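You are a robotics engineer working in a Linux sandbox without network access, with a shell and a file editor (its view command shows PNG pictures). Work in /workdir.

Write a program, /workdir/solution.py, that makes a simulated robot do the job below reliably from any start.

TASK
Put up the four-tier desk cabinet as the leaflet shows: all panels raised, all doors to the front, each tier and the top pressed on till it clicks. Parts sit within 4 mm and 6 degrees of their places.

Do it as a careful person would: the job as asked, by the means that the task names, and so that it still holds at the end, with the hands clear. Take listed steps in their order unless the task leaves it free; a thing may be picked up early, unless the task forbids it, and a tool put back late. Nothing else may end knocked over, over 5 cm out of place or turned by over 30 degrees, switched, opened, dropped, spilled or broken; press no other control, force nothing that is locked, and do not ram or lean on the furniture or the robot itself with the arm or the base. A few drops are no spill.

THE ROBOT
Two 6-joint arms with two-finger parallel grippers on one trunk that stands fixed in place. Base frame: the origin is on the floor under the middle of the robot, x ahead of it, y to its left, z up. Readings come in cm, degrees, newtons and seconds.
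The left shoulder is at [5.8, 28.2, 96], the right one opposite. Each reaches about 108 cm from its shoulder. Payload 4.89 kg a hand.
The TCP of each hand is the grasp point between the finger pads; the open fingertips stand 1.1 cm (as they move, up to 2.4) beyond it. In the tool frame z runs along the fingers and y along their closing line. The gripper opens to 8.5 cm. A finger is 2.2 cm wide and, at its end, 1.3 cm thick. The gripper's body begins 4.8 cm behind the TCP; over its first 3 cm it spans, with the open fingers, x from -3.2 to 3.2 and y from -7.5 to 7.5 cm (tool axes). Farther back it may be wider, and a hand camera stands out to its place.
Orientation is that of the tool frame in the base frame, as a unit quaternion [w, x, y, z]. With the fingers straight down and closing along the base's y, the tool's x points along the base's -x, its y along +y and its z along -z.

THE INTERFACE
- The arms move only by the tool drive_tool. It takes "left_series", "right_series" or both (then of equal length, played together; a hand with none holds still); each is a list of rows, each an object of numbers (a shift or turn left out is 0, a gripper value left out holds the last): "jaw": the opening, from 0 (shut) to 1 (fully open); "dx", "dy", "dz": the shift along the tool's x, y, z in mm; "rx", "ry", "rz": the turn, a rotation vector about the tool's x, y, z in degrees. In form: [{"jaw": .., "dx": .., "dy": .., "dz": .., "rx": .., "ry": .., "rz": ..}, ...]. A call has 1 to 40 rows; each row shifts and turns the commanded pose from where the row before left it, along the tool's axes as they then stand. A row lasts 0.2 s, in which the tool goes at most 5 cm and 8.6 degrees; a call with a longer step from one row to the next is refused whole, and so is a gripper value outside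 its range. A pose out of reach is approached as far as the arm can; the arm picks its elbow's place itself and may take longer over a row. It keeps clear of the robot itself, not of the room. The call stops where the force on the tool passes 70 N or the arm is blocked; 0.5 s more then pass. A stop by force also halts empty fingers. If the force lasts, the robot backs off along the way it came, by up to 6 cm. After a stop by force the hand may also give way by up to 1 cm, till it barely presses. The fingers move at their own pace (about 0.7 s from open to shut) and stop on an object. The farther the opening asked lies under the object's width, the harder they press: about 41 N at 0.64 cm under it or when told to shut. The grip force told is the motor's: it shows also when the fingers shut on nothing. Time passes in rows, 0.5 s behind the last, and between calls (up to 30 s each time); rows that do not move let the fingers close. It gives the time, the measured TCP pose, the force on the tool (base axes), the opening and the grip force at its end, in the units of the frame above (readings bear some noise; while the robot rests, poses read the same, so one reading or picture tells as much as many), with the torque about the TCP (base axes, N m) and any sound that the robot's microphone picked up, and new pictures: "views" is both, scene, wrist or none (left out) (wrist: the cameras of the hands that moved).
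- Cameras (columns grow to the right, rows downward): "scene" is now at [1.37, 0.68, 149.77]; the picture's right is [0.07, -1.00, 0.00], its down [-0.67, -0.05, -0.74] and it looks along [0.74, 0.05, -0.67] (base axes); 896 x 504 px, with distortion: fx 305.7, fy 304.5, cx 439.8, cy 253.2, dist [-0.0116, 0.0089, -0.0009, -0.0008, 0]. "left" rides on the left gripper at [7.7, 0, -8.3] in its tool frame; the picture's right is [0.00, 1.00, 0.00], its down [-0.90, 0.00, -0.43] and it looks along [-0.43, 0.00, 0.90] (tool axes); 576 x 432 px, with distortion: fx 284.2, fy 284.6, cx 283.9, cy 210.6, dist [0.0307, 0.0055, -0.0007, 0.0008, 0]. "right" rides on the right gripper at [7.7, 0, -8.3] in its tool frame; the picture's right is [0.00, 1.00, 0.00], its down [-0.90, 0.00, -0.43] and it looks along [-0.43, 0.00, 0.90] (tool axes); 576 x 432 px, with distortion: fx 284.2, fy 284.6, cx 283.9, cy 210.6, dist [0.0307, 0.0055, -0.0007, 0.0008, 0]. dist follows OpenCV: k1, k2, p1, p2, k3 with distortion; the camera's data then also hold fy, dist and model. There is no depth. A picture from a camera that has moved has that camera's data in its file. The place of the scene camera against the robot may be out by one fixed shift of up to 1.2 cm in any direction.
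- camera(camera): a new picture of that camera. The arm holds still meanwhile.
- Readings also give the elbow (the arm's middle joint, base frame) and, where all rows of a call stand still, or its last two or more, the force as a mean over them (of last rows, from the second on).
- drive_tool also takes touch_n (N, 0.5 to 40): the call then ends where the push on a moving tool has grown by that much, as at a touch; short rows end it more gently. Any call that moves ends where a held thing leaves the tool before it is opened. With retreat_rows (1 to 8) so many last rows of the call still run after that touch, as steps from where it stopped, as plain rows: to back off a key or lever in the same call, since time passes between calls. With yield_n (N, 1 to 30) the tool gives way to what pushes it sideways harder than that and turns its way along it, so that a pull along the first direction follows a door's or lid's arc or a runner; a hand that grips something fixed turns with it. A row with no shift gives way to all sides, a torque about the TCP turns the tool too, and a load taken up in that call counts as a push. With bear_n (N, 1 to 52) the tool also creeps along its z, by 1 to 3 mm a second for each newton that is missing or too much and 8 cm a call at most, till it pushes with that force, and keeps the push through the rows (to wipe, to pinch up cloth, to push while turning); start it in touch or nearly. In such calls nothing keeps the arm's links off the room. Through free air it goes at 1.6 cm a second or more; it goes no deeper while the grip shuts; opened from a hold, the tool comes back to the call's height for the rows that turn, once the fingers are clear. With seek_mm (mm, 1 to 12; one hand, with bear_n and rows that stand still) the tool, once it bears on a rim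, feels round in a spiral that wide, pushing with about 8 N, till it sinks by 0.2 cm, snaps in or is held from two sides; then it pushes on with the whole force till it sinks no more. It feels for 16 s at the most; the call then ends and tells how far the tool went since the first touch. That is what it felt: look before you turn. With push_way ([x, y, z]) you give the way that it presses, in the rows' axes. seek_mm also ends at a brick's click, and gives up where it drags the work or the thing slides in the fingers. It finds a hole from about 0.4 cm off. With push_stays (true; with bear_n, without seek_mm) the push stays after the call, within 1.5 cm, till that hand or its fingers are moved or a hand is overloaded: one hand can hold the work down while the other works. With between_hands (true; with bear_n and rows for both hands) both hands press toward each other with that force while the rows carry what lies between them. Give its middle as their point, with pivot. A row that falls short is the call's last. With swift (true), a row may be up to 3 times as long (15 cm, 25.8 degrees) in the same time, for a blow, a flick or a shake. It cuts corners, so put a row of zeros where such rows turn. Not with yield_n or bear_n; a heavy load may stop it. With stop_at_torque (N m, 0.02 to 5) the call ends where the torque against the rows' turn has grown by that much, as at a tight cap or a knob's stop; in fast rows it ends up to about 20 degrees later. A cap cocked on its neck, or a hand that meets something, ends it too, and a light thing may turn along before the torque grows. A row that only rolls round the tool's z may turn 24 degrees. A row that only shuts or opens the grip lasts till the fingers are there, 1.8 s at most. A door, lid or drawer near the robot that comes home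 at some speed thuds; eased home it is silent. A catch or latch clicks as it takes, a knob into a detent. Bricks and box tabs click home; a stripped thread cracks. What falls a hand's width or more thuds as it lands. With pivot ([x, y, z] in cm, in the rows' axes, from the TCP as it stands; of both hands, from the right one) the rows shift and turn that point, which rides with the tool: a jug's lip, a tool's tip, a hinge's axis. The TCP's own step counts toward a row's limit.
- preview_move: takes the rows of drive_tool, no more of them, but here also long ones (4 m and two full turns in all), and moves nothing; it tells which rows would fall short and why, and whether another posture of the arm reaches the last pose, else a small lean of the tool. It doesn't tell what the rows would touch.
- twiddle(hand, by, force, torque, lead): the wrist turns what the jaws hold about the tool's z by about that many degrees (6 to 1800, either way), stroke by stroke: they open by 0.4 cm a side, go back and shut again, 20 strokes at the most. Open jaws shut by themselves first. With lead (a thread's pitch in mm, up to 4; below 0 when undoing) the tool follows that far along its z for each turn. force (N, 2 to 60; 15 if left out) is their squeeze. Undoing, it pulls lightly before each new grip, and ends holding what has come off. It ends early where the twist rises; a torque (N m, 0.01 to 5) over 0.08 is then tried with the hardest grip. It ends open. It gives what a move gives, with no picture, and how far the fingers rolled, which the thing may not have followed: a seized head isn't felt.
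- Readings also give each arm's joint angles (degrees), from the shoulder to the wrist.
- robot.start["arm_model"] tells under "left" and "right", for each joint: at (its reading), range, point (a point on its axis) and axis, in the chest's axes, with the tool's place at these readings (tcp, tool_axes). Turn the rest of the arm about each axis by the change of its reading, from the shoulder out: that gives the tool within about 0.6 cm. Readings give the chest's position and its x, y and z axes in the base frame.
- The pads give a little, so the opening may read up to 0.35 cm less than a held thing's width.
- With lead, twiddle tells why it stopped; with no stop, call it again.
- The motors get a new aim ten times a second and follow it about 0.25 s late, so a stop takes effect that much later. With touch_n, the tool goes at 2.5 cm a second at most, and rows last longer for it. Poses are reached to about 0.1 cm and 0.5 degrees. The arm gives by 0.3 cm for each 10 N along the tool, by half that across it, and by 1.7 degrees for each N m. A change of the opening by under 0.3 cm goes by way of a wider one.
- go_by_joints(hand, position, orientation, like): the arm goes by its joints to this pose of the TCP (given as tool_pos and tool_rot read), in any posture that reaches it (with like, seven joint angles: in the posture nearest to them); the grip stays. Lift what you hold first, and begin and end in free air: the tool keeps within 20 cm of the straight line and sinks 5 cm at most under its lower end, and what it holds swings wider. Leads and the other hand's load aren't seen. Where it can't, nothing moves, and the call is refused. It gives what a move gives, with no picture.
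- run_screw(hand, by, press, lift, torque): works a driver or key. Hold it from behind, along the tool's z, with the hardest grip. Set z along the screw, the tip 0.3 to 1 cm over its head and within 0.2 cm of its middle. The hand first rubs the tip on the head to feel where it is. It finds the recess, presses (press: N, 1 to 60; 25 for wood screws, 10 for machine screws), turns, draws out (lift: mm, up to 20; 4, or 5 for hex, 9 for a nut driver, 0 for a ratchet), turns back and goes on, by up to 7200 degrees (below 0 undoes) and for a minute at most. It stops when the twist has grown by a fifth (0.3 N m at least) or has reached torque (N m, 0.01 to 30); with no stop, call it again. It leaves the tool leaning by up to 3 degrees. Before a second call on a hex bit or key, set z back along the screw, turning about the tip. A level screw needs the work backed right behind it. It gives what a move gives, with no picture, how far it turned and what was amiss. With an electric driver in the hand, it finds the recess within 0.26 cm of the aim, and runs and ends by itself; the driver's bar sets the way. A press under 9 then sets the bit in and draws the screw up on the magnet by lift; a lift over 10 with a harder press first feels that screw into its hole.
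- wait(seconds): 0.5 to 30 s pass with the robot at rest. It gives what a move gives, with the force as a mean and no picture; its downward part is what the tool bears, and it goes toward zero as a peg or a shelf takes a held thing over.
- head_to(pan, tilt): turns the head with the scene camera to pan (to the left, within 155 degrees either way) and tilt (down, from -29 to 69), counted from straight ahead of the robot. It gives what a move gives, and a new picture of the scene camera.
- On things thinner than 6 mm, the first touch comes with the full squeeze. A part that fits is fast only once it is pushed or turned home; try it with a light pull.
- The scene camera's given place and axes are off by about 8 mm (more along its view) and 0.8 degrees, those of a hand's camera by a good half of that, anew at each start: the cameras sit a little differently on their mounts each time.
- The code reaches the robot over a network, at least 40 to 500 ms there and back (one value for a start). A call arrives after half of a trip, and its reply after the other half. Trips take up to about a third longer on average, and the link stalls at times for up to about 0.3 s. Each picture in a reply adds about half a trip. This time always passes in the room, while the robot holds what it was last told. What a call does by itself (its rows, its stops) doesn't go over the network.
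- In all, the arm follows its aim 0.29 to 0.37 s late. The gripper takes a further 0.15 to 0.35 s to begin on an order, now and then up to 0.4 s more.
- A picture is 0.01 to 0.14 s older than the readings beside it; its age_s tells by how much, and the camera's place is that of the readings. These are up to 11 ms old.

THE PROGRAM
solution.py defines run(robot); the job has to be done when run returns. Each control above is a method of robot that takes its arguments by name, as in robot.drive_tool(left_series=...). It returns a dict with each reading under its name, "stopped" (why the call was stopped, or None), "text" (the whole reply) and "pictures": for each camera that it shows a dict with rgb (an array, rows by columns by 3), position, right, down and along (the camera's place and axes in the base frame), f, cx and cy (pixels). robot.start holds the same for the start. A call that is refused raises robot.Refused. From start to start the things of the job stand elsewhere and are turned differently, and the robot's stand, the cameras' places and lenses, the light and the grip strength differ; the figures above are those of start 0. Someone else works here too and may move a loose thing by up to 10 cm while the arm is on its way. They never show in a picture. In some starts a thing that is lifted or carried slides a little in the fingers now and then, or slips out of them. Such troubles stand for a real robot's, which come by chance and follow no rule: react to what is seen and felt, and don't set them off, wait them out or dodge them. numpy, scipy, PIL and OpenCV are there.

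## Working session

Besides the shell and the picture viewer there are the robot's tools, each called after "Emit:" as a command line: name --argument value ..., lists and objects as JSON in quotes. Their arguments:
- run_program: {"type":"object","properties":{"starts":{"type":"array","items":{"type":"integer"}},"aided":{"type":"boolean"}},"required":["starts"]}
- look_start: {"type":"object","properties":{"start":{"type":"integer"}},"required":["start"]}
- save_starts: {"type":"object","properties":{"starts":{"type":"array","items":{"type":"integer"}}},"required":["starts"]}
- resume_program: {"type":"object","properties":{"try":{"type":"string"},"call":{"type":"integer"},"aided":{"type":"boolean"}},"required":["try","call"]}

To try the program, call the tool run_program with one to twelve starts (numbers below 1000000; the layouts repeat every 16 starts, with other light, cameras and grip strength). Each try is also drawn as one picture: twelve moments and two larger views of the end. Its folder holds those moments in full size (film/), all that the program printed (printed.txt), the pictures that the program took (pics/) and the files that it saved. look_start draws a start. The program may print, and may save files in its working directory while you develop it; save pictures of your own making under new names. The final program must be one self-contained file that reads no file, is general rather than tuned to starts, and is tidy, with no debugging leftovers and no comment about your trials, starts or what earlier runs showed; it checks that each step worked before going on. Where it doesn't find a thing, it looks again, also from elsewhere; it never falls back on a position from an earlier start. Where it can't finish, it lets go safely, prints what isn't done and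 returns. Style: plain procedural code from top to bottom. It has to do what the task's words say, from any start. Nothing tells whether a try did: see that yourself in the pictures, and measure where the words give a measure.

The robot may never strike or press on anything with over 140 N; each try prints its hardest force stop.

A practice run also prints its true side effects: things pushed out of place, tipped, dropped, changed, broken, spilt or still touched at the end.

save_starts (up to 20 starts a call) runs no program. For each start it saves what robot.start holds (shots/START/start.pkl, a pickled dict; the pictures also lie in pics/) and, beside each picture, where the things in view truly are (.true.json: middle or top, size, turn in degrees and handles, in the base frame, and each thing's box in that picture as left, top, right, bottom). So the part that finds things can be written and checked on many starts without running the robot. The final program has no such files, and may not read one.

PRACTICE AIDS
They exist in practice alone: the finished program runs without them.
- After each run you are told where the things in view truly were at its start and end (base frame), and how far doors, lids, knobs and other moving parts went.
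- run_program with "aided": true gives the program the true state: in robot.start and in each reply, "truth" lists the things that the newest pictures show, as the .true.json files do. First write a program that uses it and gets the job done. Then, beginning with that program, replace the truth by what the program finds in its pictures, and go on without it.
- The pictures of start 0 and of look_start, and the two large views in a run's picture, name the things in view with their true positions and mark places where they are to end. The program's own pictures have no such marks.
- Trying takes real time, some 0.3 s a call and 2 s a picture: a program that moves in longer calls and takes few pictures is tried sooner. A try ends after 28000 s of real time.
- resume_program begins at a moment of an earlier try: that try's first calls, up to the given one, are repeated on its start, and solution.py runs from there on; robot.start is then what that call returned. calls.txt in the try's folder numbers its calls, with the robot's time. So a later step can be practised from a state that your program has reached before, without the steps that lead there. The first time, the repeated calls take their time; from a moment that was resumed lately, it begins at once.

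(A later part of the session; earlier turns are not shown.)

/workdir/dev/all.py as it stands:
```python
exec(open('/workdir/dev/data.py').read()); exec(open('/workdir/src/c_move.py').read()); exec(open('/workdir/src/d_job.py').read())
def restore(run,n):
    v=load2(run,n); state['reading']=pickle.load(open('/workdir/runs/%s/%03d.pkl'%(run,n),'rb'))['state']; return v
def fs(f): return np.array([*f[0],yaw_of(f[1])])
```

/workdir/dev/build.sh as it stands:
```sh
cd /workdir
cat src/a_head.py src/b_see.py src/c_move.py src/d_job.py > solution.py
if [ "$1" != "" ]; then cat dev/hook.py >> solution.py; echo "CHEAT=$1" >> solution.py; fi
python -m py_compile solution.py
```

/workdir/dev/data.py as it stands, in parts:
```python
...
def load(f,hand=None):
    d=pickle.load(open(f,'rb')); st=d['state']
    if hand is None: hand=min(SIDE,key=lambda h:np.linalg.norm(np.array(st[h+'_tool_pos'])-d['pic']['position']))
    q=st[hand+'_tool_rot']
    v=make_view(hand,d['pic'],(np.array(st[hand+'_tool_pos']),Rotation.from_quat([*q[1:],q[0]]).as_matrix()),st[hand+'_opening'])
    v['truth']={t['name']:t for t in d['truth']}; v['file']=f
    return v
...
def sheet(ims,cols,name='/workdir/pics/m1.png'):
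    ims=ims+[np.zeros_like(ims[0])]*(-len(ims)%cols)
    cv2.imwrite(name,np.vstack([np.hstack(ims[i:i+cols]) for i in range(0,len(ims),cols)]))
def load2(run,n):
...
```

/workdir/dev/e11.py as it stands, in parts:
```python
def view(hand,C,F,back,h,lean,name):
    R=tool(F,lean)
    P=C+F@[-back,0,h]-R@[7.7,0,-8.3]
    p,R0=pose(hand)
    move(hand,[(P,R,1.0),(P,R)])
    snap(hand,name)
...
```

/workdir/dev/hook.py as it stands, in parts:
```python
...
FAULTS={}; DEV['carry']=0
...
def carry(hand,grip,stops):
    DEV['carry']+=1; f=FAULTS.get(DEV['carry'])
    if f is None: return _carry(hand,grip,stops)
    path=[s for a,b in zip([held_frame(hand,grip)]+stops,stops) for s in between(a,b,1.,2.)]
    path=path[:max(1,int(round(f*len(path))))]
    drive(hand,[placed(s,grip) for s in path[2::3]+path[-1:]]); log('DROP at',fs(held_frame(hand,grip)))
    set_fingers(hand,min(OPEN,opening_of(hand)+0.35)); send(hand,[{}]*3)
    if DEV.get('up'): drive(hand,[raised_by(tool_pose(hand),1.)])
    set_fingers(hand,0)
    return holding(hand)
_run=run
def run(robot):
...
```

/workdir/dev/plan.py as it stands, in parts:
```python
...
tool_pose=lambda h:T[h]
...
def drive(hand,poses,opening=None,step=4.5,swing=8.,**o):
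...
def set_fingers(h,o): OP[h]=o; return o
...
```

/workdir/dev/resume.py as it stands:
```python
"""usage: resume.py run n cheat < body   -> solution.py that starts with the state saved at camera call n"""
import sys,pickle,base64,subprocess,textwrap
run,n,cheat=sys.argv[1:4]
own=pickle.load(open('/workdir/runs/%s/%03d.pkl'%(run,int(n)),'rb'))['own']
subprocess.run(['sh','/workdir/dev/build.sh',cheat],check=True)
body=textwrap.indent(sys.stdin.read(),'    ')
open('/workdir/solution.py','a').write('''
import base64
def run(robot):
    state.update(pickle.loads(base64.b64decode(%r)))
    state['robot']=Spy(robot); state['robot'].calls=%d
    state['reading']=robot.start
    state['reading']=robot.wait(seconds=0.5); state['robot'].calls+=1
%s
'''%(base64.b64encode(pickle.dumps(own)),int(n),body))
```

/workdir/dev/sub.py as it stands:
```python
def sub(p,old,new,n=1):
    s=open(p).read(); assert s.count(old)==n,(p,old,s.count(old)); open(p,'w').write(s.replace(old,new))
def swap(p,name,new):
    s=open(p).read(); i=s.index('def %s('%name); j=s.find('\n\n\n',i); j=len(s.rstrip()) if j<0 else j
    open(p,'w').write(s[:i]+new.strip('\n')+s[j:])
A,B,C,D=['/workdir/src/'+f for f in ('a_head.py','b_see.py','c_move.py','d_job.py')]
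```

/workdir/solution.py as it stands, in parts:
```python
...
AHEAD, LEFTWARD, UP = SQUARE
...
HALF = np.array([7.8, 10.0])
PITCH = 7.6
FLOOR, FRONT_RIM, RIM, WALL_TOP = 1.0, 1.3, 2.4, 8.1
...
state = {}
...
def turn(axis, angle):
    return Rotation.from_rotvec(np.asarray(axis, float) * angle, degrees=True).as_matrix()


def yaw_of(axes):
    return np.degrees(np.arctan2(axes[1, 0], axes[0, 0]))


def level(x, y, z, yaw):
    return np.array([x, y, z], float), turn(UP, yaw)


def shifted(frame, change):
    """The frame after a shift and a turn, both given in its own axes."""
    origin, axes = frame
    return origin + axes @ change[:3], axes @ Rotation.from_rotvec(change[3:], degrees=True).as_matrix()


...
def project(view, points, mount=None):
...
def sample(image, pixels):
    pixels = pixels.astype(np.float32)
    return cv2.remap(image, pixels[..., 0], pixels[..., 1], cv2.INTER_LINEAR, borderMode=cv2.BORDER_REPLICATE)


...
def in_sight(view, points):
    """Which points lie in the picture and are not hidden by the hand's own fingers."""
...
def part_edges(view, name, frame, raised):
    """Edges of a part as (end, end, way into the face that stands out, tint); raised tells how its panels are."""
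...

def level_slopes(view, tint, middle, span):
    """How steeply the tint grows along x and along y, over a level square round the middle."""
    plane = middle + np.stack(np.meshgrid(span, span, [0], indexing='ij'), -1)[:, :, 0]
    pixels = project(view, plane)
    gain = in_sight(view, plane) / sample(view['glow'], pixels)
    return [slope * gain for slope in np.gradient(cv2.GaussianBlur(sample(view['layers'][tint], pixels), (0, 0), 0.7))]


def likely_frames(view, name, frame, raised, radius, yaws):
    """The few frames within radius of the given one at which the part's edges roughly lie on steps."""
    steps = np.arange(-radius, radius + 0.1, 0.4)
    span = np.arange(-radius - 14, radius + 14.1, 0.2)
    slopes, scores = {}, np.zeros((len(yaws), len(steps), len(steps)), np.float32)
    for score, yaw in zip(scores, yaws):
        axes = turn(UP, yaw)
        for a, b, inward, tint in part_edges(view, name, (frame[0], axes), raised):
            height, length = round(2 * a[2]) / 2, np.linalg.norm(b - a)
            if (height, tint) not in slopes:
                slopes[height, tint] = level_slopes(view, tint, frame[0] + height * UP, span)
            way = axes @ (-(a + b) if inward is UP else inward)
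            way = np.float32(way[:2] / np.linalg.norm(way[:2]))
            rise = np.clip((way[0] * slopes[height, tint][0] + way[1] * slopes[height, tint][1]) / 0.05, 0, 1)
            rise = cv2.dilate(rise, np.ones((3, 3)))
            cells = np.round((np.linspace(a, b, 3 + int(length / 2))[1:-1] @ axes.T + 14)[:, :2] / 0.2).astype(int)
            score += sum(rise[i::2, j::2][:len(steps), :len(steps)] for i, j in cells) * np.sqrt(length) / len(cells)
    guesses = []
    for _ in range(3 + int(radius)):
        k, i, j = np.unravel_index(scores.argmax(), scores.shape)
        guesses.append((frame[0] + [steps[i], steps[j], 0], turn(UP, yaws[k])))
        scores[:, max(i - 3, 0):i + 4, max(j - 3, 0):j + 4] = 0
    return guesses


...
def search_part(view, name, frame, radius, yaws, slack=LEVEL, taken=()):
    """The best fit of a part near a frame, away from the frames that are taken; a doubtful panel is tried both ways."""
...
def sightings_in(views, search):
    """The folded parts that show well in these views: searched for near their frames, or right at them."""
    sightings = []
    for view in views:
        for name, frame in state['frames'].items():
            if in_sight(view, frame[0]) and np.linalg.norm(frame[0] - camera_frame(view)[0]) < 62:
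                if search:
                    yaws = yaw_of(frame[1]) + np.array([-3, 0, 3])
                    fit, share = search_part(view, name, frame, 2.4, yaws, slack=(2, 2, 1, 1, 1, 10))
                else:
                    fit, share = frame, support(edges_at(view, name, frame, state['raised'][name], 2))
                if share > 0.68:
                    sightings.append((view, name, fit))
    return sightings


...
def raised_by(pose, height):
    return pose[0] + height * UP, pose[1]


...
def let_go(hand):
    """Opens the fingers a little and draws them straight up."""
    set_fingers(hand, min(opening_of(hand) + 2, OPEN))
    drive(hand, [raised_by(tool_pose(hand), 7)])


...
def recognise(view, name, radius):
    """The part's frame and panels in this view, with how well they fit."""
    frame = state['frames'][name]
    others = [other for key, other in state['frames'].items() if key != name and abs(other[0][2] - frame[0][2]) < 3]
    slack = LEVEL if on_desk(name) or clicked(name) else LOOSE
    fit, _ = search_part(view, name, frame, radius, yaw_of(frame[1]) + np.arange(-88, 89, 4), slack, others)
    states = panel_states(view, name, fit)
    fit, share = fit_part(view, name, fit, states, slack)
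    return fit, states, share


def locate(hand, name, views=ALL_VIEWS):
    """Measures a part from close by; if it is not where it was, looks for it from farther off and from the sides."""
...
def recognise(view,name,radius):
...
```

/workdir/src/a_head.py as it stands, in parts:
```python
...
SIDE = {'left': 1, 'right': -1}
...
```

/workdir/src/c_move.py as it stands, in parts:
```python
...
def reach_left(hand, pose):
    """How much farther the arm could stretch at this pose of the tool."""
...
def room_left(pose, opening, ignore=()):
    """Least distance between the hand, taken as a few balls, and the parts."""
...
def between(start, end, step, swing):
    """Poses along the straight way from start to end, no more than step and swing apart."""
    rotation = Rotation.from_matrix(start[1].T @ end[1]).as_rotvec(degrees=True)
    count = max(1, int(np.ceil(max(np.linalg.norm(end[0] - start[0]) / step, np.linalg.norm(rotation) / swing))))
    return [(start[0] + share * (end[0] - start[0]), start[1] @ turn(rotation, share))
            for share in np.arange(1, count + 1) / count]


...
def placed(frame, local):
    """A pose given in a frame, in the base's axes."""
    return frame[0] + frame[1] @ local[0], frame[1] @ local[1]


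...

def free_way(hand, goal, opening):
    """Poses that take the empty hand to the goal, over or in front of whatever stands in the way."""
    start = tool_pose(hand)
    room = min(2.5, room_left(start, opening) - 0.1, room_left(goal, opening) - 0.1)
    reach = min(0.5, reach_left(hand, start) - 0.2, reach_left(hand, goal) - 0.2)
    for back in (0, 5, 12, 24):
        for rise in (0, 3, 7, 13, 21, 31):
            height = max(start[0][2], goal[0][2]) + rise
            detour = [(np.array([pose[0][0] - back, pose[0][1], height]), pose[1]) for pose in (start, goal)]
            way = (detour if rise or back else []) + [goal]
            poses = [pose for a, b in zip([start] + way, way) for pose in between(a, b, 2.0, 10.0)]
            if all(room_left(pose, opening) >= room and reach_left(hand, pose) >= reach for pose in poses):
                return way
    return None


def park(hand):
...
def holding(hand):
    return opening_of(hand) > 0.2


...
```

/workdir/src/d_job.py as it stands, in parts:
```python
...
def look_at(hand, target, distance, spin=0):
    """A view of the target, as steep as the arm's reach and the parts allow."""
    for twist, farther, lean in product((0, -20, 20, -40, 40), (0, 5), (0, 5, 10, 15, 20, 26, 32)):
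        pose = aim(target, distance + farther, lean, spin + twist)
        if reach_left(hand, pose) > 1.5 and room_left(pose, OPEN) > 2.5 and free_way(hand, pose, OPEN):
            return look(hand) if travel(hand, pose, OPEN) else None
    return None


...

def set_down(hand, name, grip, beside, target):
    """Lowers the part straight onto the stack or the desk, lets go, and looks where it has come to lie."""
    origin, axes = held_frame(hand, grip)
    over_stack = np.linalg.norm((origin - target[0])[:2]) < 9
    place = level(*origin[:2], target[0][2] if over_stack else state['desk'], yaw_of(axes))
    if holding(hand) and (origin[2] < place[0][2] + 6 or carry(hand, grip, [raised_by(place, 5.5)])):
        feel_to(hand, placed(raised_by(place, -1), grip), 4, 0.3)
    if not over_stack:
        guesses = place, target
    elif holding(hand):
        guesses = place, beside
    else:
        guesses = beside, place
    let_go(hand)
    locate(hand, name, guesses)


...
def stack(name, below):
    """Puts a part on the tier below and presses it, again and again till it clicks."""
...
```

```bash
cd /workdir; python - <<'E'
exec(open('dev/sub.py').read())
swap(C,'free_way','''
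def free_way(hand, goal, opening):
    """Poses that take the empty hand to the goal, over or round whatever stands in the way."""
    start = tool_pose(hand)
    room = min(2.5, room_left(start, opening) - 0.1, room_left(goal, opening) - 0.1)
    reach = min(0.5, reach_left(hand, start) - 0.2, reach_left(hand, goal) - 0.2)
    for back, aside in ((0, 0), (5, 0), (0, 8), (12, 0), (24, 0)):
        for rise in (0, 3, 7, 13, 21, 31):
            height = max(start[0][2], goal[0][2]) + rise
            detour = [(np.array([x - back, y + aside * SIDE[hand], height]), axes) for (x, y, _), axes in (start, goal)]
            way = (detour if rise or back or aside else []) + [goal]
            poses = [pose for a, b in zip([start] + way, way) for pose in between(a, b, 2.0, 10.0)]
            if all(room_left(pose, opening) >= room and reach_left(hand, pose) >= reach for pose in poses):
                return way
    return None
''')
E
(python dev/plan.py 0 160 0 2 > /tmp/p0.txt &  python dev/plan.py 2000 200 2 2 > /tmp/p1.txt; wait); cat /tmp/p0.txt; cat /tmp/p1.txt
```

```text
133 5  | no way right stack:top
bad 1 of 160
2037 5 ('pink', array([100.3,  21. ,  74. ,   6.2]), array([99.4, 12.9, 74. , 10.1])) | room slide:pink -0.4
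2161 1  | far slide:pink 95.7
bad 2 of 200
```

```bash
cd /workdir; python - <<'E'
s=open('dev/hook.py').read()
s=s.replace("""    set_fingers(hand,0)
    return holding(hand)""","""    set_fingers(hand,0)
    if DEV.get('go_on'): drive(hand,[placed(stops[-1],grip)])
    return holding(hand)""")
open('dev/hook.py','w').write(s)
E
grep -n "put_on" -B6 runs/025_start20/log.txt | grep -E "SEE|put_on" | cut -c1-100
```

```text
215-396 SEE #178 blue [71.16 29.41 73.99 -0.34] 0.84 UUUU err [ 0.13  0.05 -0.01 -0.04] [90, 90, 90,
221:403 put_on left blue [ -3.52   9.45   6.32 180.  ] [73.3  -6.1  81.59 -0.16]
319:559 put_on right green [ -3.52  -9.45   6.32 180.  ] [73.27 -5.92 89.19  0.14]
432:741 put_on left pink [ -3.52   9.45   6.32 180.  ] [73.42 -5.95 96.79 -0.17]
457-779 SEE #364 top [ 95.87 -30.81  73.99  -9.77] 0.99  err [-0.03  0.09 -0.01  0.23] [-1, -1, -1, 
463:788 put_on right top [ 0.   -0.42  3.7  90.  ] [ 73.27  -5.87 104.39  -0.05]
```

```bash
cd /workdir; python dev/resume.py 025_start20 178 False <<'E'
FAULTS.update({2:0.15,4:0.42}); DEV['up']=1; DEV['go_on']=1
try:
    stack('blue','white'); print('up')
except Unfinished as e: print(e)
E
```

```text
(no output)
```

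Emit:
resume_program --try "025_start20" --call 178 --aided true

```text
start 20: the program ran to its end; ended at 514 s after 71 calls; force stops 0; side effects: none; picture: runs/026_start20/film.png
truly, at the start (base frame, cm): white desk tier middle [74.4, -5.9, 75.2], turned -88.0 degrees; blue desk tier middle [71.0, 18.3, 75.2], turned -89.0 degrees; green desk tier middle [72.5, -29.9, 75.2], turned -88.0 degrees; pink desk tier middle [94.6, 13.5, 75.2], turned -85.0 degrees; desk cabinet top middle [95.9, -30.9, 75.3], turned -100.0 degrees; green desk tier door frame middle [68.4, -30.1, 75.2], turned to -0.0 degrees (shut 0.0, open 90.0); green desk tier right door middle [68.9, -34.1, 75.3], turned to -0.0 degrees (shut 0.0, open 95.0); green desk tier left door middle [68.7, -26.0, 75.3], turned to -0.0 degrees (shut 0.0, open 95.0); green desk tier right side panel middle [72.7, -36.2, 75.8], turned to -0.0 degrees (shut 0.0, open 90.0); green desk tier left side panel middle [72.3, -23.7, 75.8], turned to -0.0 degrees (shut 0.0, open 90.0); green desk tier back panel middle [76.3, -29.8, 75.2], turned to -0.0 degrees (shut 0.0, open 90.0); white desk tier right side panel middle [74.6, -12.2, 75.8], turned to -0.0 degrees (shut 0.0, open 90.0); blue desk tier right door middle [67.3, 14.2, 75.3], turned to -0.0 degrees (shut 0.0, open 95.0); blue desk tier door frame middle [66.9, 18.2, 75.2], turned to -0.0 degrees (shut 0.0, open 90.0); white desk tier right door middle [70.8, -10.1, 75.3], turned to -0.0 degrees (shut 0.0, open 95.0); blue desk tier left door middle [67.2, 22.3, 75.3], turned to -0.0 degrees (shut 0.0, open 95.0)
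truly, at the end (base frame, cm): white desk tier middle [73.4, -10.2, 75.2], turned -86.0 degrees; blue desk tier middle [73.5, 7.4, 79.4], turned -89.0 degrees; green desk tier middle [70.2, -46.1, 75.2], turned -90.0 degrees; pink desk tier middle [94.6, 13.5, 75.2], turned -85.0 degrees; desk cabinet top middle [95.9, -30.9, 75.3], turned -100.0 degrees; green desk tier door frame middle [66.1, -46.1, 75.2], turned to -0.0 degrees (shut 0.0, open 90.0); green desk tier left door middle [66.5, -42.1, 75.3], turned to -0.0 degrees (shut 0.0, open 95.0); green desk tier right door middle [66.5, -50.1, 75.3], turned to -0.0 degrees (shut 0.0, open 95.0); green desk tier left side panel middle [70.2, -39.9, 75.8], turned to -0.0 degrees (shut 0.0, open 90.0); green desk tier right side panel middle [70.2, -52.3, 75.8], turned to -0.0 degrees (shut 0.0, open 90.0); blue desk tier right side panel middle [73.7, 0.5, 86.8], turned to 90.0 degrees (shut 0.0, open 90.0); green desk tier back panel middle [74.0, -46.1, 75.2], turned to -0.0 degrees (shut 0.0, open 90.0); blue desk tier right door middle [66.3, 5.1, 84.3], turned to -0.0 degrees (shut 0.0, open 95.0); blue desk tier door frame middle [66.3, 8.6, 82.2], turned to 90.0 degrees (shut 0.0, open 90.0)
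truly, parts that move: green desk tier door frame turns from 0 (shut) to 90 (open) degrees: -0 at the start, -0 to -0 on the way, -0 at the end; green desk tier right door turns from 0 (shut) to 95 (open) degrees: -0 at the start, -0 to -0 on the way, -0 at the end; green desk tier left door turns from 0 (shut) to 95 (open) degrees: -0 at the start, -0 to -0 on the way, -0 at the end; green desk tier right side panel turns from 0 (shut) to 90 (open) degrees: -0 at the start, -0 to -0 on the way, -0 at the end; green desk tier left side panel turns from 0 (shut) to 90 (open) degrees: -0 at the start, -0 to -0 on the way, -0 at the end; green desk tier back panel turns from 0 (shut) to 90 (open) degrees: -0 at the start, -0 to -0 on the way, -0 at the end; white desk tier right side panel turns from 0 (shut) to 90 (open) degrees: -0 at the start, -0 to 90 on the way, 90 at the end; blue desk tier right door turns from 0 (shut) to 95 (open) degrees: -0 at the start, -0 to -0 on the way, -0 at the end
the blue part was not found
```

```bash
cd /workdir; grep -v "   #" runs/026_start20/log.txt | cut -c1-160 | tail -40
```

```text
394 unfold left blue
395 SEE #181 blue [71.17 29.43 73.99 -0.21] 0.87 UUUU err [ 0.13  0.07 -0.01  0.1 ] [90, 90, 90, 90, 0, 0]
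398 SEE #183 white [73.25 -6.14 73.99  0.21] 0.77 UUUU err [ 0.05  0.06 -0.01  0.21] [90, 90, 90, 90, 0, 0]
402 SEE #185 blue [71.18 29.42 73.99 -0.18] 0.86 UUUU err [ 0.15  0.05 -0.01  0.12] [90, 90, 90, 90, 0, 0]
402 take left [ 67.69  38.88  80.31 179.82] 0.44 2.44 7
411  -> take True
411 put_on left blue [ -3.52   9.45   6.32 180.  ] [73.25 -6.14 81.59  0.21]
411 bring_over left blue [ -3.56   9.45   6.37 180.  ] [73.29 22.86 73.99  0.  ] [73.25 -6.14 81.59  0.21]
411 HELD #190 blue 0.69 [0.05 0.13 0.  ] [ 0.16 -0.03  0.19] expected [71.18 29.33 73.97 -0.21] true [71.0, 29.4, 75.2] -90.0 0
414 HELD #192 blue 0.67 [-0.01 -0.   -0.04] [ 0.19  0.04 -0.08] expected [73.47 22.89 85.5   0.56] true [73.3, 22.8, 86.7] -90.0 0
415 DROP at [73.51 18.95 85.55  0.37]
423  -> bring_over False
423 set_down left blue [ -3.56   9.45   6.37 180.  ] [73.29 22.86 73.99  0.  ] [73.25 -6.14 81.59  0.21]
427 SEE #202 blue [ 72.9   25.29  73.99 -15.14] 0.82 UUUU err [ 0.07  0.09 -0.01 -0.07] [90, 90, 90, 90, 0, 0]
432 SEE #204 blue [ 72.94  25.29  73.99 -15.14] 0.88 UUUU err [ 0.11  0.09 -0.01 -0.07] [90, 90, 90, 90, 0, 0]
432 unfold left blue
433 SEE #206 blue [ 72.97  25.28  73.99 -15.16] 0.87 UUUU err [ 0.13  0.08 -0.01 -0.09] [90, 90, 90, 90, 0, 0]
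433 slide left blue [70.29 28.86 73.99  0.  ]
433 take left [ 72.04  35.32  80.31 164.84] 0.47 2.4 7
441  -> take True
447 SEE #214 blue [70.39 28.73 73.99 -0.03] 0.85 UUUU err [ 0.19 -0.   -0.01 -0.03] [90, 90, 90, 90, 0, 0]
450 SEE #216 white [73.25 -6.12 73.99  0.16] 0.80 UUUU err [ 0.05  0.08 -0.01  0.16] [90, 90, 90, 90, 0, 0]
454 SEE #218 blue [70.36 28.83 73.99 -0.08] 0.87 UUUU err [ 0.16  0.09 -0.01 -0.08] [90, 90, 90, 90, 0, 0]
454 take left [ 66.85  38.28  80.31 179.92] 0.44 2.44 7
462  -> take True
462 put_on left blue [ -3.52   9.45   6.32 180.  ] [73.25 -6.12 81.59  0.16]
462 bring_over left blue [ -3.56   9.45   6.27 180.  ] [73.29 22.88 73.99  0.  ] [73.25 -6.12 81.59  0.16]
462 HELD #223 blue 0.71 [ 0.03  0.11 -0.04] [ 0.3  -0.02  0.06] expected [70.41 28.82 74.01  0.21] true [70.3, 28.9, 75.2] -90.0 0
465 HELD #225 blue 0.70 [ 0.05 -0.   -0.03] [0.04 0.08 0.1 ] expected [73.24 22.89 85.63 -0.04] true [73.1, 22.8, 86.9] -90.0 0
467 DROP at [73.16 10.93 85.68  0.  ]
474  -> bring_over False
474 set_down left blue [ -3.56   9.45   6.27 180.  ] [73.29 22.88 73.99  0.  ] [73.25 -6.12 81.59  0.16]
478 SEE #235 blue [ 76.55  10.3   73.99 -78.65] 0.29 UU?U err [  3.05   2.73  -4.21 -79.99] [90, 90, 90, 90, 0, 0]
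483 SEE #237 blue [74.5  11.64 73.99 91.35] 0.30 UUU? err [ 1.    4.07 -4.21 90.01] [90, 90, 90, 90, 0, 0]
488 SEE #239 blue [ 75.14  13.08  73.99 -65.78] 0.21 UU?? err [  1.64   5.52  -4.21 -67.12] [90, 90, 90, 90, 0, 0]
493 SEE #241 blue [ 76.41  10.19  73.99 -80.87] 0.32 UU?U err [  2.91   2.63  -4.21 -82.21] [90, 90, -1, 90, 0, 0]
498 SEE #243 blue [73.01  8.07 79.99  5.29] 0.35 ?UUU err [-0.49  0.67  1.79  4.29] [-1, 90, -1, 90, 0, 0]
503 SEE #245 blue [70.2   5.78 81.84 90.72] 0.35 UUU? err [-3.3  -1.62  3.64 89.72] [-1, 90, 90, 90, 0, 0]
508 SEE #247 blue [ 74.89   6.24  80.85 -87.86] 0.32 UU?? err [  1.39  -1.16   2.65 -88.86] [-1, 90, -1, 90, -1, 0]
513 SEE #249 blue [ 74.41   4.56  80.47 -68.38] 0.26 UUUU err [  0.91  -2.84   2.27 -69.38] [-1, 90, -1, 90, -1, 0]
```

```bash
cd /workdir; cat > dev/show.py <<'E'
exec(open('/workdir/dev/all.py').read())
ims=[]
for k in sys.argv[2:]:
    v=load2(sys.argv[1],int(k)); ims.append(v['rgb'][:,:,::-1].copy())
sheet(ims,2)
print([(n,t['centre'],t.get('yaw'),t.get('tilt')) for n,t in v['truth'].items() if n.endswith(('tier','top'))])
E
python dev/show.py 026_start20 235 237 243 241; sed -n '/^46[5-9]/,/^478/p' runs/026_start20/log.txt | cut -c1-140
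```

```text
[('white desk tier', [73.4, -10.2, 75.2], -86.0, 0), ('blue desk tier', [73.5, 7.4, 79.4], -89.0, 25), ('green desk tier', [70.2, -46.1, 75.2], -90.0, 0), ('pink desk tier', [94.6, 13.5, 75.2], -85.0, 0), ('desk cabinet top', [95.9, -30.9, 75.3], -100.0, 0)]
465 HELD #225 blue 0.70 [ 0.05 -0.   -0.03] [0.04 0.08 0.1 ] expected [73.24 22.89 85.63 -0.04] true [73.1, 22.8, 86.9] -90.0 0
465    #226 l 5  [69.61 20.38 91.96] F [-0.2, -0.2, -2.4] op 0.38
467 DROP at [73.16 10.93 85.68  0.  ]
467    #227 l 1  [69.61 20.39 91.97] F [0.8, -0.9, -0.5] op 0.83
468    #228 l 3  [69.61 20.39 91.97] F [-0.2, -0.9, -0.8] op 0.83
470    #229 l 1  [69.69 20.3  92.91] F [0.6, 0.4, 0.6] op 0.83
471    #230 l 1  [69.7  20.29 92.92] F [-0.1, -0.7, -0.4] op 0.02
472    #231 l 4  [69.91  3.53 92.11] F [0.3, 1.0, 2.2] op 0.02
474  -> bring_over False
474 set_down left blue [ -3.56   9.45   6.27 180.  ] [73.29 22.88 73.99  0.  ] [73.25 -6.12 81.59  0.16]
474    #232 l 1  [69.9   3.43 92.07] F [-0.5, 1.2, 3.4] op 2.03
475    #233 l 2  [69.86  3.54 99.06] F [0.3, 0.3, 0.1] op 2.03
476    #234 l 6  [ 64.34  22.79 106.35] F [-1.3, 0.0, -0.6] op 8.53
478 SEE #235 blue [ 76.55  10.3   73.99 -78.65] 0.29 UU?U err [  3.05   2.73  -4.21 -79.99] [90, 90, 90, 90, 0, 0]
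```

View /workdir/pics/m1.png

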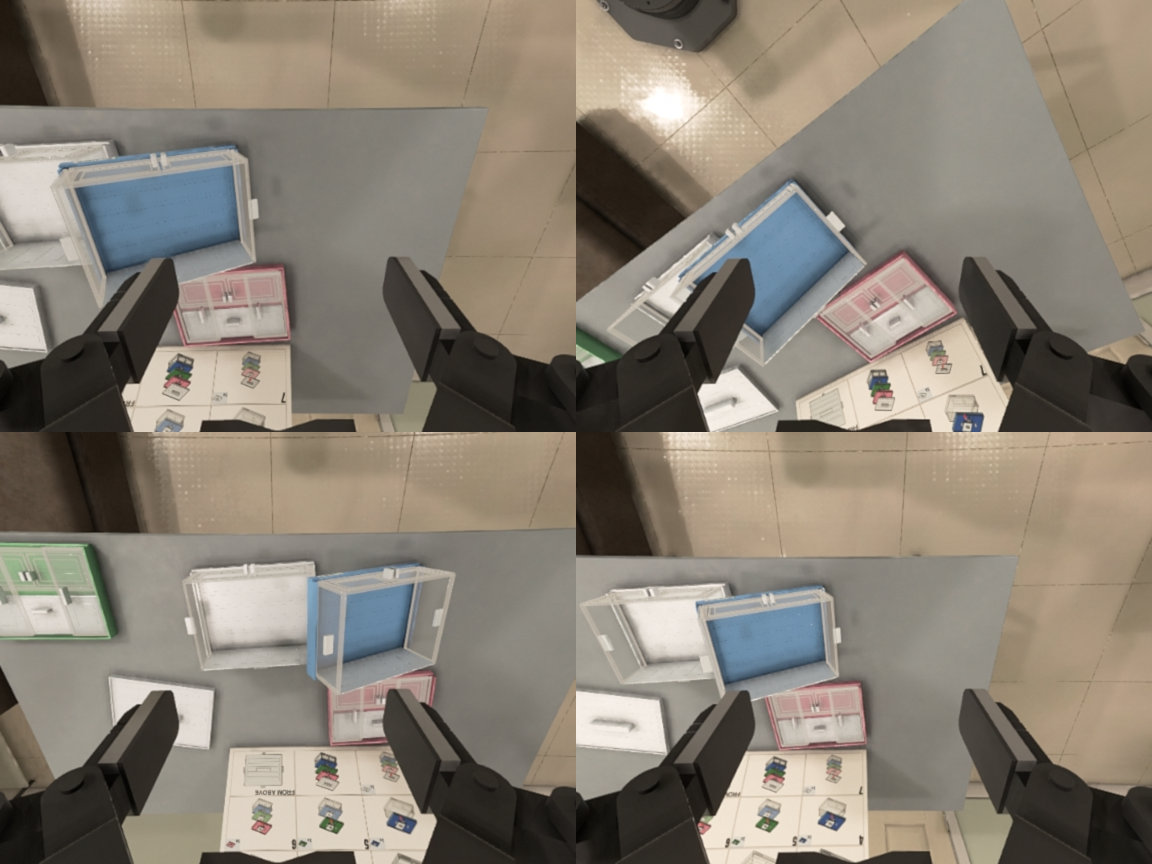

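```bash
cd /workdir; cp solution.py /tmp/prev.py; cp -r src /tmp/src_026; python - <<'E'
exec(open('dev/sub.py').read())
swap(B,'level_slopes','''
def plane_slopes(view, tint, frame, height, span):
    """How steeply the tint grows along the frame's u and v, over a square at this height in it."""
    plane = frame[0] + np.stack(np.meshgrid(span, span, [height], indexing='ij'), -1)[:, :, 0] @ frame[1].T
    pixels = project(view, plane)
    gain = in_sight(view, plane) / sample(view['glow'], pixels)
    return [slope * gain for slope in np.gradient(cv2.GaussianBlur(sample(view['layers'][tint], pixels), (0, 0), 0.7))]
''')
sub(B,'''"""The few frames within radius of the given one at which the part's edges roughly lie on steps."""''',
      '''"""The few frames, shifted within radius and turned by one of the yaws, at which the part's edges lie on steps."""''')
sub(B,"part_edges(view, name, (frame[0], axes), raised):","part_edges(view, name, (frame[0], frame[1] @ axes), raised):")
sub(B,"level_slopes(view, tint, frame[0] + height * UP, span)","plane_slopes(view, tint, frame, height, span)")
sub(B,"guesses.append((frame[0] + [steps[i], steps[j], 0], turn(UP, yaws[k])))","guesses.append(shifted(frame, np.array([steps[i], steps[j], 0, 0, 0, yaws[k]])))")
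sub(B,"""                    yaws = yaw_of(frame[1]) + np.array([-3, 0, 3])
                    fit, share = search_part(view, name, frame, 2.4, yaws, slack=(2, 2, 1, 1, 1, 10))
""","""                    fit, share = search_part(view, name, frame, 2.4, (-3, 0, 3), slack=(2, 2, 1, 1, 1, 10))
""")
sub(D,"radius, yaw_of(frame[1]) + np.arange(-88, 89, 4), slack","radius, np.arange(-88, 89, 4), slack")
sub(D,'''def set_down(hand, name, grip, beside, target):''','''def leaning_frames(hand, target):
    """Frames of a part that has come down with one side on the desk and the other on the stack's edge."""
    height = target[0][2] + WALL_TOP - PITCH - state['desk']
    edge = shifted(target, np.array([0, 9.5 * SIDE[hand], WALL_TOP - PITCH, 0, 0, 0]))
    frames = []
    for length in (18.5, 15, 12.5):
        if height < 0.7 * length:
            tilted = edge[0], edge[1] @ turn(AHEAD, -SIDE[hand] * np.degrees(np.arcsin(height / length)))
            frames.append(placed(tilted, level(0, SIDE[hand] * (length - HALF[1]), 0, 0)))
    return frames


def set_down(hand, name, grip, beside, target):''')
sub(D,"""    if not over_stack:
        guesses = place, target
    elif holding(hand):
        guesses = place, beside
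    else:
        guesses = beside, place
    let_go(hand)
    locate(hand, name, guesses)
""","""    if over_stack:
        guesses = [place, beside] if holding(hand) else [beside, place]
    else:
        guesses = [place, target]
    let_go(hand)
    locate(hand, name, guesses + leaning_frames(hand, target))
""")
E
cat > dev/t34.py <<'E'
exec(open('/workdir/dev/all.py').read())
for k in (235,237,239,241,243,245,247,249):
    for i in range(3):
        v=load2('026_start20',k); t=raised_by(state['frames']['white'],PITCH)
        state['frames']['blue']=g=leaning_frames('left',t)[i]
        fit,st,sh=recognise(v,'blue',24)
        print(k,i,fs(g),'->','%.2f'%sh,(fit[0]+1.2*fit[1][:,2]),yaw_of(fit[1]).round(1),np.degrees(np.arccos(fit[1][2,2])).round(1),list(st.values()))
E
python dev/t34.py
```

```text
235 0 [73.21 11.03 78.37  0.16] -> 0.78 [73.59  7.44 79.29] 1.5 25.2 [True, True, None, True]
235 1 [73.22  7.59 79.39  0.16] -> 0.80 [73.61  7.44 79.28] 1.5 25.4 [True, True, True, True]
235 2 [73.22  5.29 80.47  0.16] -> 0.48 [73.57  5.93 80.34] 1.0 28.6 [True, None, True, True]
237 0 [73.21 11.03 78.37  0.16] -> 0.79 [73.56  7.5  79.39] 1.4 25.6 [True, None, True, True]
237 1 [73.22  7.59 79.39  0.16] -> 0.79 [73.56  7.5  79.39] 1.4 25.6 [True, None, True, True]
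237 2 [73.22  5.29 80.47  0.16] -> 0.69 [73.48  6.96 79.83] -0.2 30.3 [True, None, True, True]
239 0 [73.21 11.03 78.37  0.16] -> 0.63 [73.59  7.36 79.45] 2.2 24.0 [True, True, True, True]
239 1 [73.22  7.59 79.39  0.16] -> 0.90 [73.64  7.44 79.32] 1.5 25.3 [True, True, True, True]
239 2 [73.22  5.29 80.47  0.16] -> 0.48 [73.66  7.47 79.41] 0.9 32.4 [True, None, True, True]
241 0 [73.21 11.03 78.37  0.16] -> 0.79 [73.6   7.44 79.31] 1.7 24.9 [True, True, True, True]
241 1 [73.22  7.59 79.39  0.16] -> 0.79 [73.61  7.43 79.3 ] 1.7 25.1 [True, True, True, True]
241 2 [73.22  5.29 80.47  0.16] -> 0.71 [73.77  7.34 79.04] 1.1 27.9 [True, True, True, True]
243 0 [73.21 11.03 78.37  0.16] -> 0.76 [73.62  7.46 79.29] 1.6 25.4 [True, True, True, True]
243 1 [73.22  7.59 79.39  0.16] -> 0.76 [73.6   7.48 79.34] 1.5 25.9 [True, True, True, True]
243 2 [73.22  5.29 80.47  0.16] -> 0.35 [75.86  4.35 81.65] -91.5 41.1 [True, True, None, True]
245 0 [73.21 11.03 78.37  0.16] -> 0.80 [73.61  7.52 79.31] 1.5 25.7 [True, True, True, True]
245 1 [73.22  7.59 79.39  0.16] -> 0.80 [73.61  7.52 79.32] 1.5 25.8 [True, True, True, True]
245 2 [73.22  5.29 80.47  0.16] -> 0.40 [73.47  8.14 79.98] -0.1 39.5 [True, None, True, True]
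247 0 [73.21 11.03 78.37  0.16] -> 0.46 [73.55 12.44 76.99] -0.9 28.6 [None, True, True, None]
247 1 [73.22  7.59 79.39  0.16] -> 0.46 [73.67 10.7  77.55] -0.3 35.1 [False, True, True, None]
247 2 [73.22  5.29 80.47  0.16] -> 0.40 [73.52  8.57 79.22] -1.4 38.8 [None, True, True, None]
249 0 [73.21 11.03 78.37  0.16] -> 0.72 [73.55  7.44 79.39] 1.4 25.7 [True, True, True, True]
249 1 [73.22  7.59 79.39  0.16] -> 0.77 [73.53  7.43 79.45] 1.3 26.0 [True, True, True, True]
249 2 [73.22  5.29 80.47  0.16] -> 0.80 [73.78  6.95 79.29] -0.3 31.1 [None, None, True, True]
```

```bash
cd /workdir; ls start0/pics shots/0/pics; python - <<'E'
import json,glob
for f in sorted(glob.glob('shots/0/pics/*.true.json')):
    T=json.load(open(f)); print(f,type(T), list(T)[:5] if isinstance(T,dict) else len(T))
    T=T if isinstance(T,list) else T.get('things',T)
    print([t['name'] for t in T if 'panel' not in t['name'] and 'door' not in t['name']])
    for t in T[:2]: print(t)
E
```

```text
shots/0/pics:
000_left.json
000_left.png
000_left.true.json
000_right.json
000_right.png
000_right.true.json
000_scene.json
000_scene.png
000_scene.true.json

start0/pics:
000_left.json
000_left.png
000_right.json
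000_right.png
000_scene.json
000_scene.png
shots/0/pics/000_left.true.json <class 'dict'> ['time_s', 'things']
['white desk tier', 'blue desk tier', 'green desk tier', 'pink desk tier', 'desk cabinet top']
{'name': 'white desk tier', 'centre': [76.1, 1.2, 75.2], 'size': [20.0, 15.6, 2.4], 'yaw': -81.0, 'tilt': 0, 'foot_top_z': [74.0, 76.4], 'box': [24, 185, 193, 294]}
{'name': 'blue desk tier', 'centre': [71.0, 25.8, 75.2], 'size': [20.0, 15.6, 2.4], 'yaw': -88.0, 'tilt': 0, 'foot_top_z': [74.0, 76.4], 'box': [195, 161, 337, 262]}
shots/0/pics/000_right.true.json <class 'dict'> ['time_s', 'things']
['white desk tier', 'blue desk tier', 'green desk tier', 'pink desk tier', 'desk cabinet top']
{'name': 'white desk tier', 'centre': [76.1, 1.2, 75.2], 'size': [20.0, 15.6, 2.4], 'yaw': -81.0, 'tilt': 0, 'foot_top_z': [74.0, 76.4], 'box': [354, 242, 506, 347]}
{'name': 'blue desk tier', 'centre': [71.0, 25.8, 75.2], 'size': [20.0, 15.6, 2.4], 'yaw': -88.0, 'tilt': 0, 'foot_top_z': [74.0, 76.4], 'box': [508, 221, 585, 320]}
shots/0/pics/000_scene.true.json <class 'dict'> ['time_s', 'things']
['white desk tier', 'blue desk tier', 'green desk tier', 'pink desk tier', 'desk cabinet top']
{'name': 'white desk tier', 'centre': [76.1, 1.2, 75.2], 'size': [20.0, 15.6, 2.4], 'yaw': -81.0, 'tilt': 0, 'foot_top_z': [74.0, 76.4], 'box': [424, 255, 486, 294]}
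{'name': 'blue desk tier', 'centre': [71.0, 25.8, 75.2], 'size': [20.0, 15.6, 2.4], 'yaw': -88.0, 'tilt': 0, 'foot_top_z': [74.0, 76.4], 'box': [345, 262, 412, 301]}
```

View /workdir/start0/pics/000_scene.png

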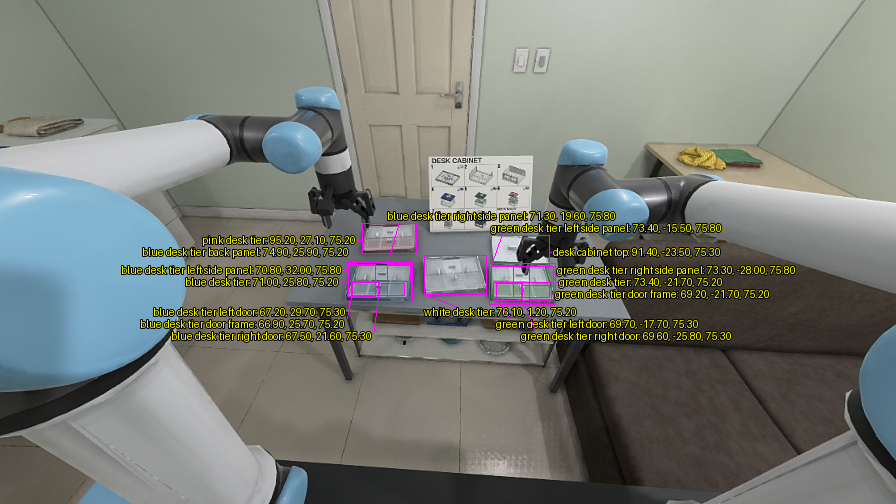

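```bash
cd /workdir; python dev/resume.py 025_start20 178 False <<'E'
FAULTS.update({2:0.42}); DEV['up']=1; DEV['go_on']=1
_bo=bring_over; todo=[0.6,0.5]
def bo(*a):
    if DEV['carry']>=2 and todo: FAULTS[DEV['carry']+2]=todo.pop(0)
    return _bo(*a)
globals()['bring_over']=bo
try:
    stack('blue','white'); print('up')
except Unfinished as e: print(e)
E
sed -i 's/_bo=bring_over; todo/_bo=globals()["bring_over"]; todo/' solution.py
```

```text
(no output)
```

Emit:
resume_program --try "025_start20" --call 178 --aided true

```text
start 20: the program ran to its end; ended at 597 s after 119 calls; force stops 0; side effects: none; picture: runs/027_start20/film.png
truly, at the start (base frame, cm): white desk tier middle [74.4, -5.9, 75.2], turned -88.0 degrees; blue desk tier middle [71.0, 18.3, 75.2], turned -89.0 degrees; green desk tier middle [72.5, -29.9, 75.2], turned -88.0 degrees; pink desk tier middle [94.6, 13.5, 75.2], turned -85.0 degrees; desk cabinet top middle [95.9, -30.9, 75.3], turned -100.0 degrees; green desk tier door frame middle [68.4, -30.1, 75.2], turned to -0.0 degrees (shut 0.0, open 90.0); green desk tier right door middle [68.9, -34.1, 75.3], turned to -0.0 degrees (shut 0.0, open 95.0); green desk tier left door middle [68.7, -26.0, 75.3], turned to -0.0 degrees (shut 0.0, open 95.0); green desk tier right side panel middle [72.7, -36.2, 75.8], turned to -0.0 degrees (shut 0.0, open 90.0); green desk tier left side panel middle [72.3, -23.7, 75.8], turned to -0.0 degrees (shut 0.0, open 90.0); green desk tier back panel middle [76.3, -29.8, 75.2], turned to -0.0 degrees (shut 0.0, open 90.0); white desk tier right side panel middle [74.6, -12.2, 75.8], turned to -0.0 degrees (shut 0.0, open 90.0); blue desk tier right door middle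 [67.3, 14.2, 75.3], turned to -0.0 degrees (shut 0.0, open 95.0); blue desk tier door frame middle [66.9, 18.2, 75.2], turned to -0.0 degrees (shut 0.0, open 90.0); white desk tier right door middle [70.8, -10.1, 75.3], turned to -0.0 degrees (shut 0.0, open 95.0); blue desk tier left door middle [67.2, 22.3, 75.3], turned to -0.0 degrees (shut 0.0, open 95.0)
truly, at the end (base frame, cm): white desk tier middle [72.8, -6.3, 75.2], turned -88.0 degrees; blue desk tier middle [74.7, 11.8, 79.2], turned -94.0 degrees; green desk tier middle [70.2, -46.1, 75.2], turned -90.0 degrees; pink desk tier middle [94.6, 13.5, 75.2], turned -85.0 degrees; desk cabinet top middle [95.9, -30.9, 75.3], turned -100.0 degrees; blue desk tier left side panel middle [75.4, 21.9, 78.7], turned to 90.0 degrees (shut 0.0, open 90.0); blue desk tier left door middle [67.8, 17.3, 80.8], turned to 0.0 degrees (shut 0.0, open 95.0); blue desk tier door frame middle [67.6, 13.5, 82.0], turned to 90.0 degrees (shut 0.0, open 90.0); blue desk tier right door middle [67.3, 10.0, 84.1], turned to -0.0 degrees (shut 0.0, open 95.0); blue desk tier back panel middle [82.1, 12.7, 82.3], turned to 90.0 degrees (shut 0.0, open 90.0); blue desk tier right side panel middle [74.3, 4.7, 86.4], turned to 90.0 degrees (shut 0.0, open 90.0); white desk tier left side panel middle [72.5, 3.1, 78.9], turned to 89.8 degrees (shut 0.0, open 90.0); pink desk tier left door middle [90.6, 17.2, 75.3], turned to -0.0 degrees (shut 0.0, open 95.0); pink desk tier door frame middle [90.5, 13.2, 75.2], turned to -0.0 degrees (shut 0.0, open 90.0); pink desk tier left side panel middle [94.1, 19.8, 75.8], turned to -0.0 degrees (shut 0.0, open 90.0); pink desk tier right door middle [91.2, 9.2, 75.3], turned to -0.0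 degrees (shut 0.0, open 95.0)
truly, parts that move: green desk tier door frame turns from 0 (shut) to 90 (open) degrees: -0 at the start, -0 to -0 on the way, -0 at the end; green desk tier right door turns from 0 (shut) to 95 (open) degrees: -0 at the start, -0 to -0 on the way, -0 at the end; green desk tier left door turns from 0 (shut) to 95 (open) degrees: -0 at the start, -0 to -0 on the way, -0 at the end; green desk tier right side panel turns from 0 (shut) to 90 (open) degrees: -0 at the start, -0 to -0 on the way, -0 at the end; green desk tier left side panel turns from 0 (shut) to 90 (open) degrees: -0 at the start, -0 to -0 on the way, -0 at the end; green desk tier back panel turns from 0 (shut) to 90 (open) degrees: -0 at the start, -0 to -0 on the way, -0 at the end; white desk tier right side panel turns from 0 (shut) to 90 (open) degrees: -0 at the start, -0 to 90 on the way, 90 at the end; blue desk tier right door turns from 0 (shut) to 95 (open) degrees: -0 at the start, -0 to -0 on the way, -0 at the end
the blue part is not on
```

```bash
cd /workdir; grep -v "   #" runs/027_start20/log.txt | grep -vE " (unfold|put_on|bring_over left|HELD)" | cut -c1-130 | tail -70
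```

```text
394 stack blue white
395 SEE #181 blue [71.21 29.43 73.99 -0.2 ] 0.84 UUUU err [ 0.18  0.06 -0.01  0.1 ] [90, 90, 90, 90, 0, 0]
398 SEE #183 white [73.23 -6.06 73.99  0.27] 0.74 UUUU err [ 0.03  0.14 -0.01  0.27] [90, 90, 90, 90, 0, 0]
402 SEE #185 blue [71.17 29.44 73.99 -0.22] 0.86 UUUU err [ 0.14  0.07 -0.01  0.08] [90, 90, 90, 90, 0, 0]
402 take left [ 67.69  38.9   80.31 179.78] 0.44 2.44 7
410  -> take True
415 DROP at [73.37 10.18 85.65  0.05]
422  -> bring_over False
422 set_down left blue [ -3.56   9.45   6.26 180.  ] [73.29 22.94 73.99  0.  ] [73.23 -6.06 81.59  0.27]
427 SEE #201 blue [ 78.39  12.35  73.99 -88.09] 0.35 UU?U err [  3.39   0.22  -4.01 -84.1 ] [90, 90, 90, 90, 0, 0]
432 SEE #203 blue [77.63 12.43 73.99 11.48] 0.33 UUU? err [ 2.63  0.29 -4.01 15.47] [90, 90, 90, 90, 0, 0]
437 SEE #205 blue [75.58 13.59 73.99 -4.07] 0.26 UU?U err [ 0.58  1.46 -4.01 -0.08] [90, 90, 90, 90, 0, 0]
442 SEE #207 blue [ 79.16  12.26  73.99 -85.21] 0.30 UUUU err [  4.16   0.13  -4.01 -81.22] [90, 90, -1, 90, 0, 0]
448 SEE #209 blue [73.08 -5.91 81.64 -0.82] 0.35 ?U?? err [ -1.92 -17.91   3.64   3.18] [-1, 90, -1, 90, -1, 0]
453 SEE #211 blue [75.71 10.25 82.71 85.27] 0.30 UUU? err [ 0.71 -1.75  4.71 89.27] [-1, 90, -1, 90, 0, 0]
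459 SEE #213 blue [ 91.9    5.86  80.49 -84.69] 0.22 UUUU err [ 16.9   -6.14   2.49 -80.69] [-1, 90, -1, -1, -1, 0]
464 SEE #215 blue [75.19 10.58 80.94 84.91] 0.28 UU?U err [ 0.19 -1.42  2.94 88.91] [-1, 90, -1, -1, -1, 0]
469 SEE #217 blue [75.08 11.53 78.04 -4.12] 0.84 UUUU err [ 0.08 -0.6   0.04 -0.13] [90, 90, 90, 90, 0, 0]
473 SEE #219 blue [75.1  11.52 78.05 -4.08] 0.78 UUUU err [ 0.1  -0.61  0.05 -0.09] [90, 90, 90, 90, 0, 0]
476 SEE #221 blue [75.1  11.54 78.04 -4.02] 0.76 UUUU err [ 0.1  -0.59  0.04 -0.03] [90, 90, 90, 90, 0, 0]
476 take left [  72.37   22.97   79.94 -177.76] 0.44 2.44 7
484  -> take False
486 SEE #227 blue [75.06 11.5  78.05 -3.88] 0.77 UUUU err [ 0.06 -0.57  0.05  0.13] [90, 90, 90, 90, 0, 0]
486 take left [  72.31   22.92   79.94 -177.61] 0.44 2.44 7
493  -> take False
495 SEE #233 blue [75.04 11.42 78.03 -3.61] 0.76 UUUU err [ 0.11 -0.61  0.03  0.05] [90, 90, 90, 90, 0, 0]
495 take left [  72.23   22.83   79.93 -177.35] 0.44 2.44 7
502  -> take False
504 SEE #239 blue [75.01 11.43 78.06 -3.46] 0.76 UUUU err [ 0.11 -0.6   0.06  0.04] [90, 90, 90, 90, 0, 0]
504 take left [  72.17   22.83   79.95 -177.19] 0.44 2.44 7
512  -> take False
514 SEE #245 blue [74.97 11.4  78.04 -3.34] 0.76 UUUU err [ 0.07 -0.57  0.04  0.01] [90, 90, 90, 90, 0, 0]
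514 take left [  72.11   22.8    79.93 -177.07] 0.44 2.44 7
522  -> take False
523 SEE #251 blue [74.93 11.25 78.08 -3.68] 0.77 UUUU err [ 0.09 -0.62  0.08  0.  ] [90, 90, 90, 90, 0, 0]
523 take left [  72.13   22.67   79.94 -177.37] 0.44 2.44 7
531  -> take False
534 SEE #257 blue [74.91 11.27 78.09 -3.61] 0.76 UUUU err [ 0.08 -0.57  0.09  0.05] [90, 90, 90, 90, 0, 0]
534 take left [  72.1    22.68   79.94 -177.3 ] 0.44 2.44 7
541  -> take False
543 SEE #263 blue [74.9  11.2  78.08 -3.75] 0.78 UUUU err [ 0.1  -0.6   0.08  0.27] [90, 90, 90, 90, 0, 0]
543 take left [  72.12   22.63   79.91 -177.41] 0.44 2.44 7
550  -> take False
552 SEE #269 blue [74.88 11.19 78.1  -3.7 ] 0.77 UUUU err [ 0.12 -0.64  0.1  -0.04] [90, 90, 90, 90, 0, 0]
552 take left [  72.09   22.61   79.93 -177.37] 0.44 2.44 7
560  -> take False
561 SEE #275 blue [74.9  11.28 78.05 -3.67] 0.75 UUUU err [ 0.14 -0.56  0.05 -0.01] [90, 90, 90, 90, 0, 0]
561 take left [  72.1    22.69   79.9  -177.36] 0.44 2.44 7
569  -> take False
571 SEE #281 blue [74.9  11.26 78.06 -3.63] 0.75 UUUU err [ 0.13 -0.57  0.06  0.03] [90, 90, 90, 90, 0, 0]
571 take left [  72.09   22.68   79.92 -177.33] 0.44 2.44 7
578  -> take False
580 SEE #287 blue [74.86 11.35 78.03 -3.72] 0.76 UUUU err [ 0.12 -0.58  0.03 -0.06] [90, 90, 90, 90, 0, 0]
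580 take left [  72.07   22.77   79.91 -177.44] 0.44 2.44 7
587  -> take False
589 SEE #293 blue [74.89 11.32 78.04 -3.69] 0.78 UUUU err [ 0.16 -0.61  0.04 -0.04] [90, 90, 90, 90, 0, 0]
589 take left [  72.1    22.74   79.91 -177.41] 0.44 2.44 7
597  -> take False
```

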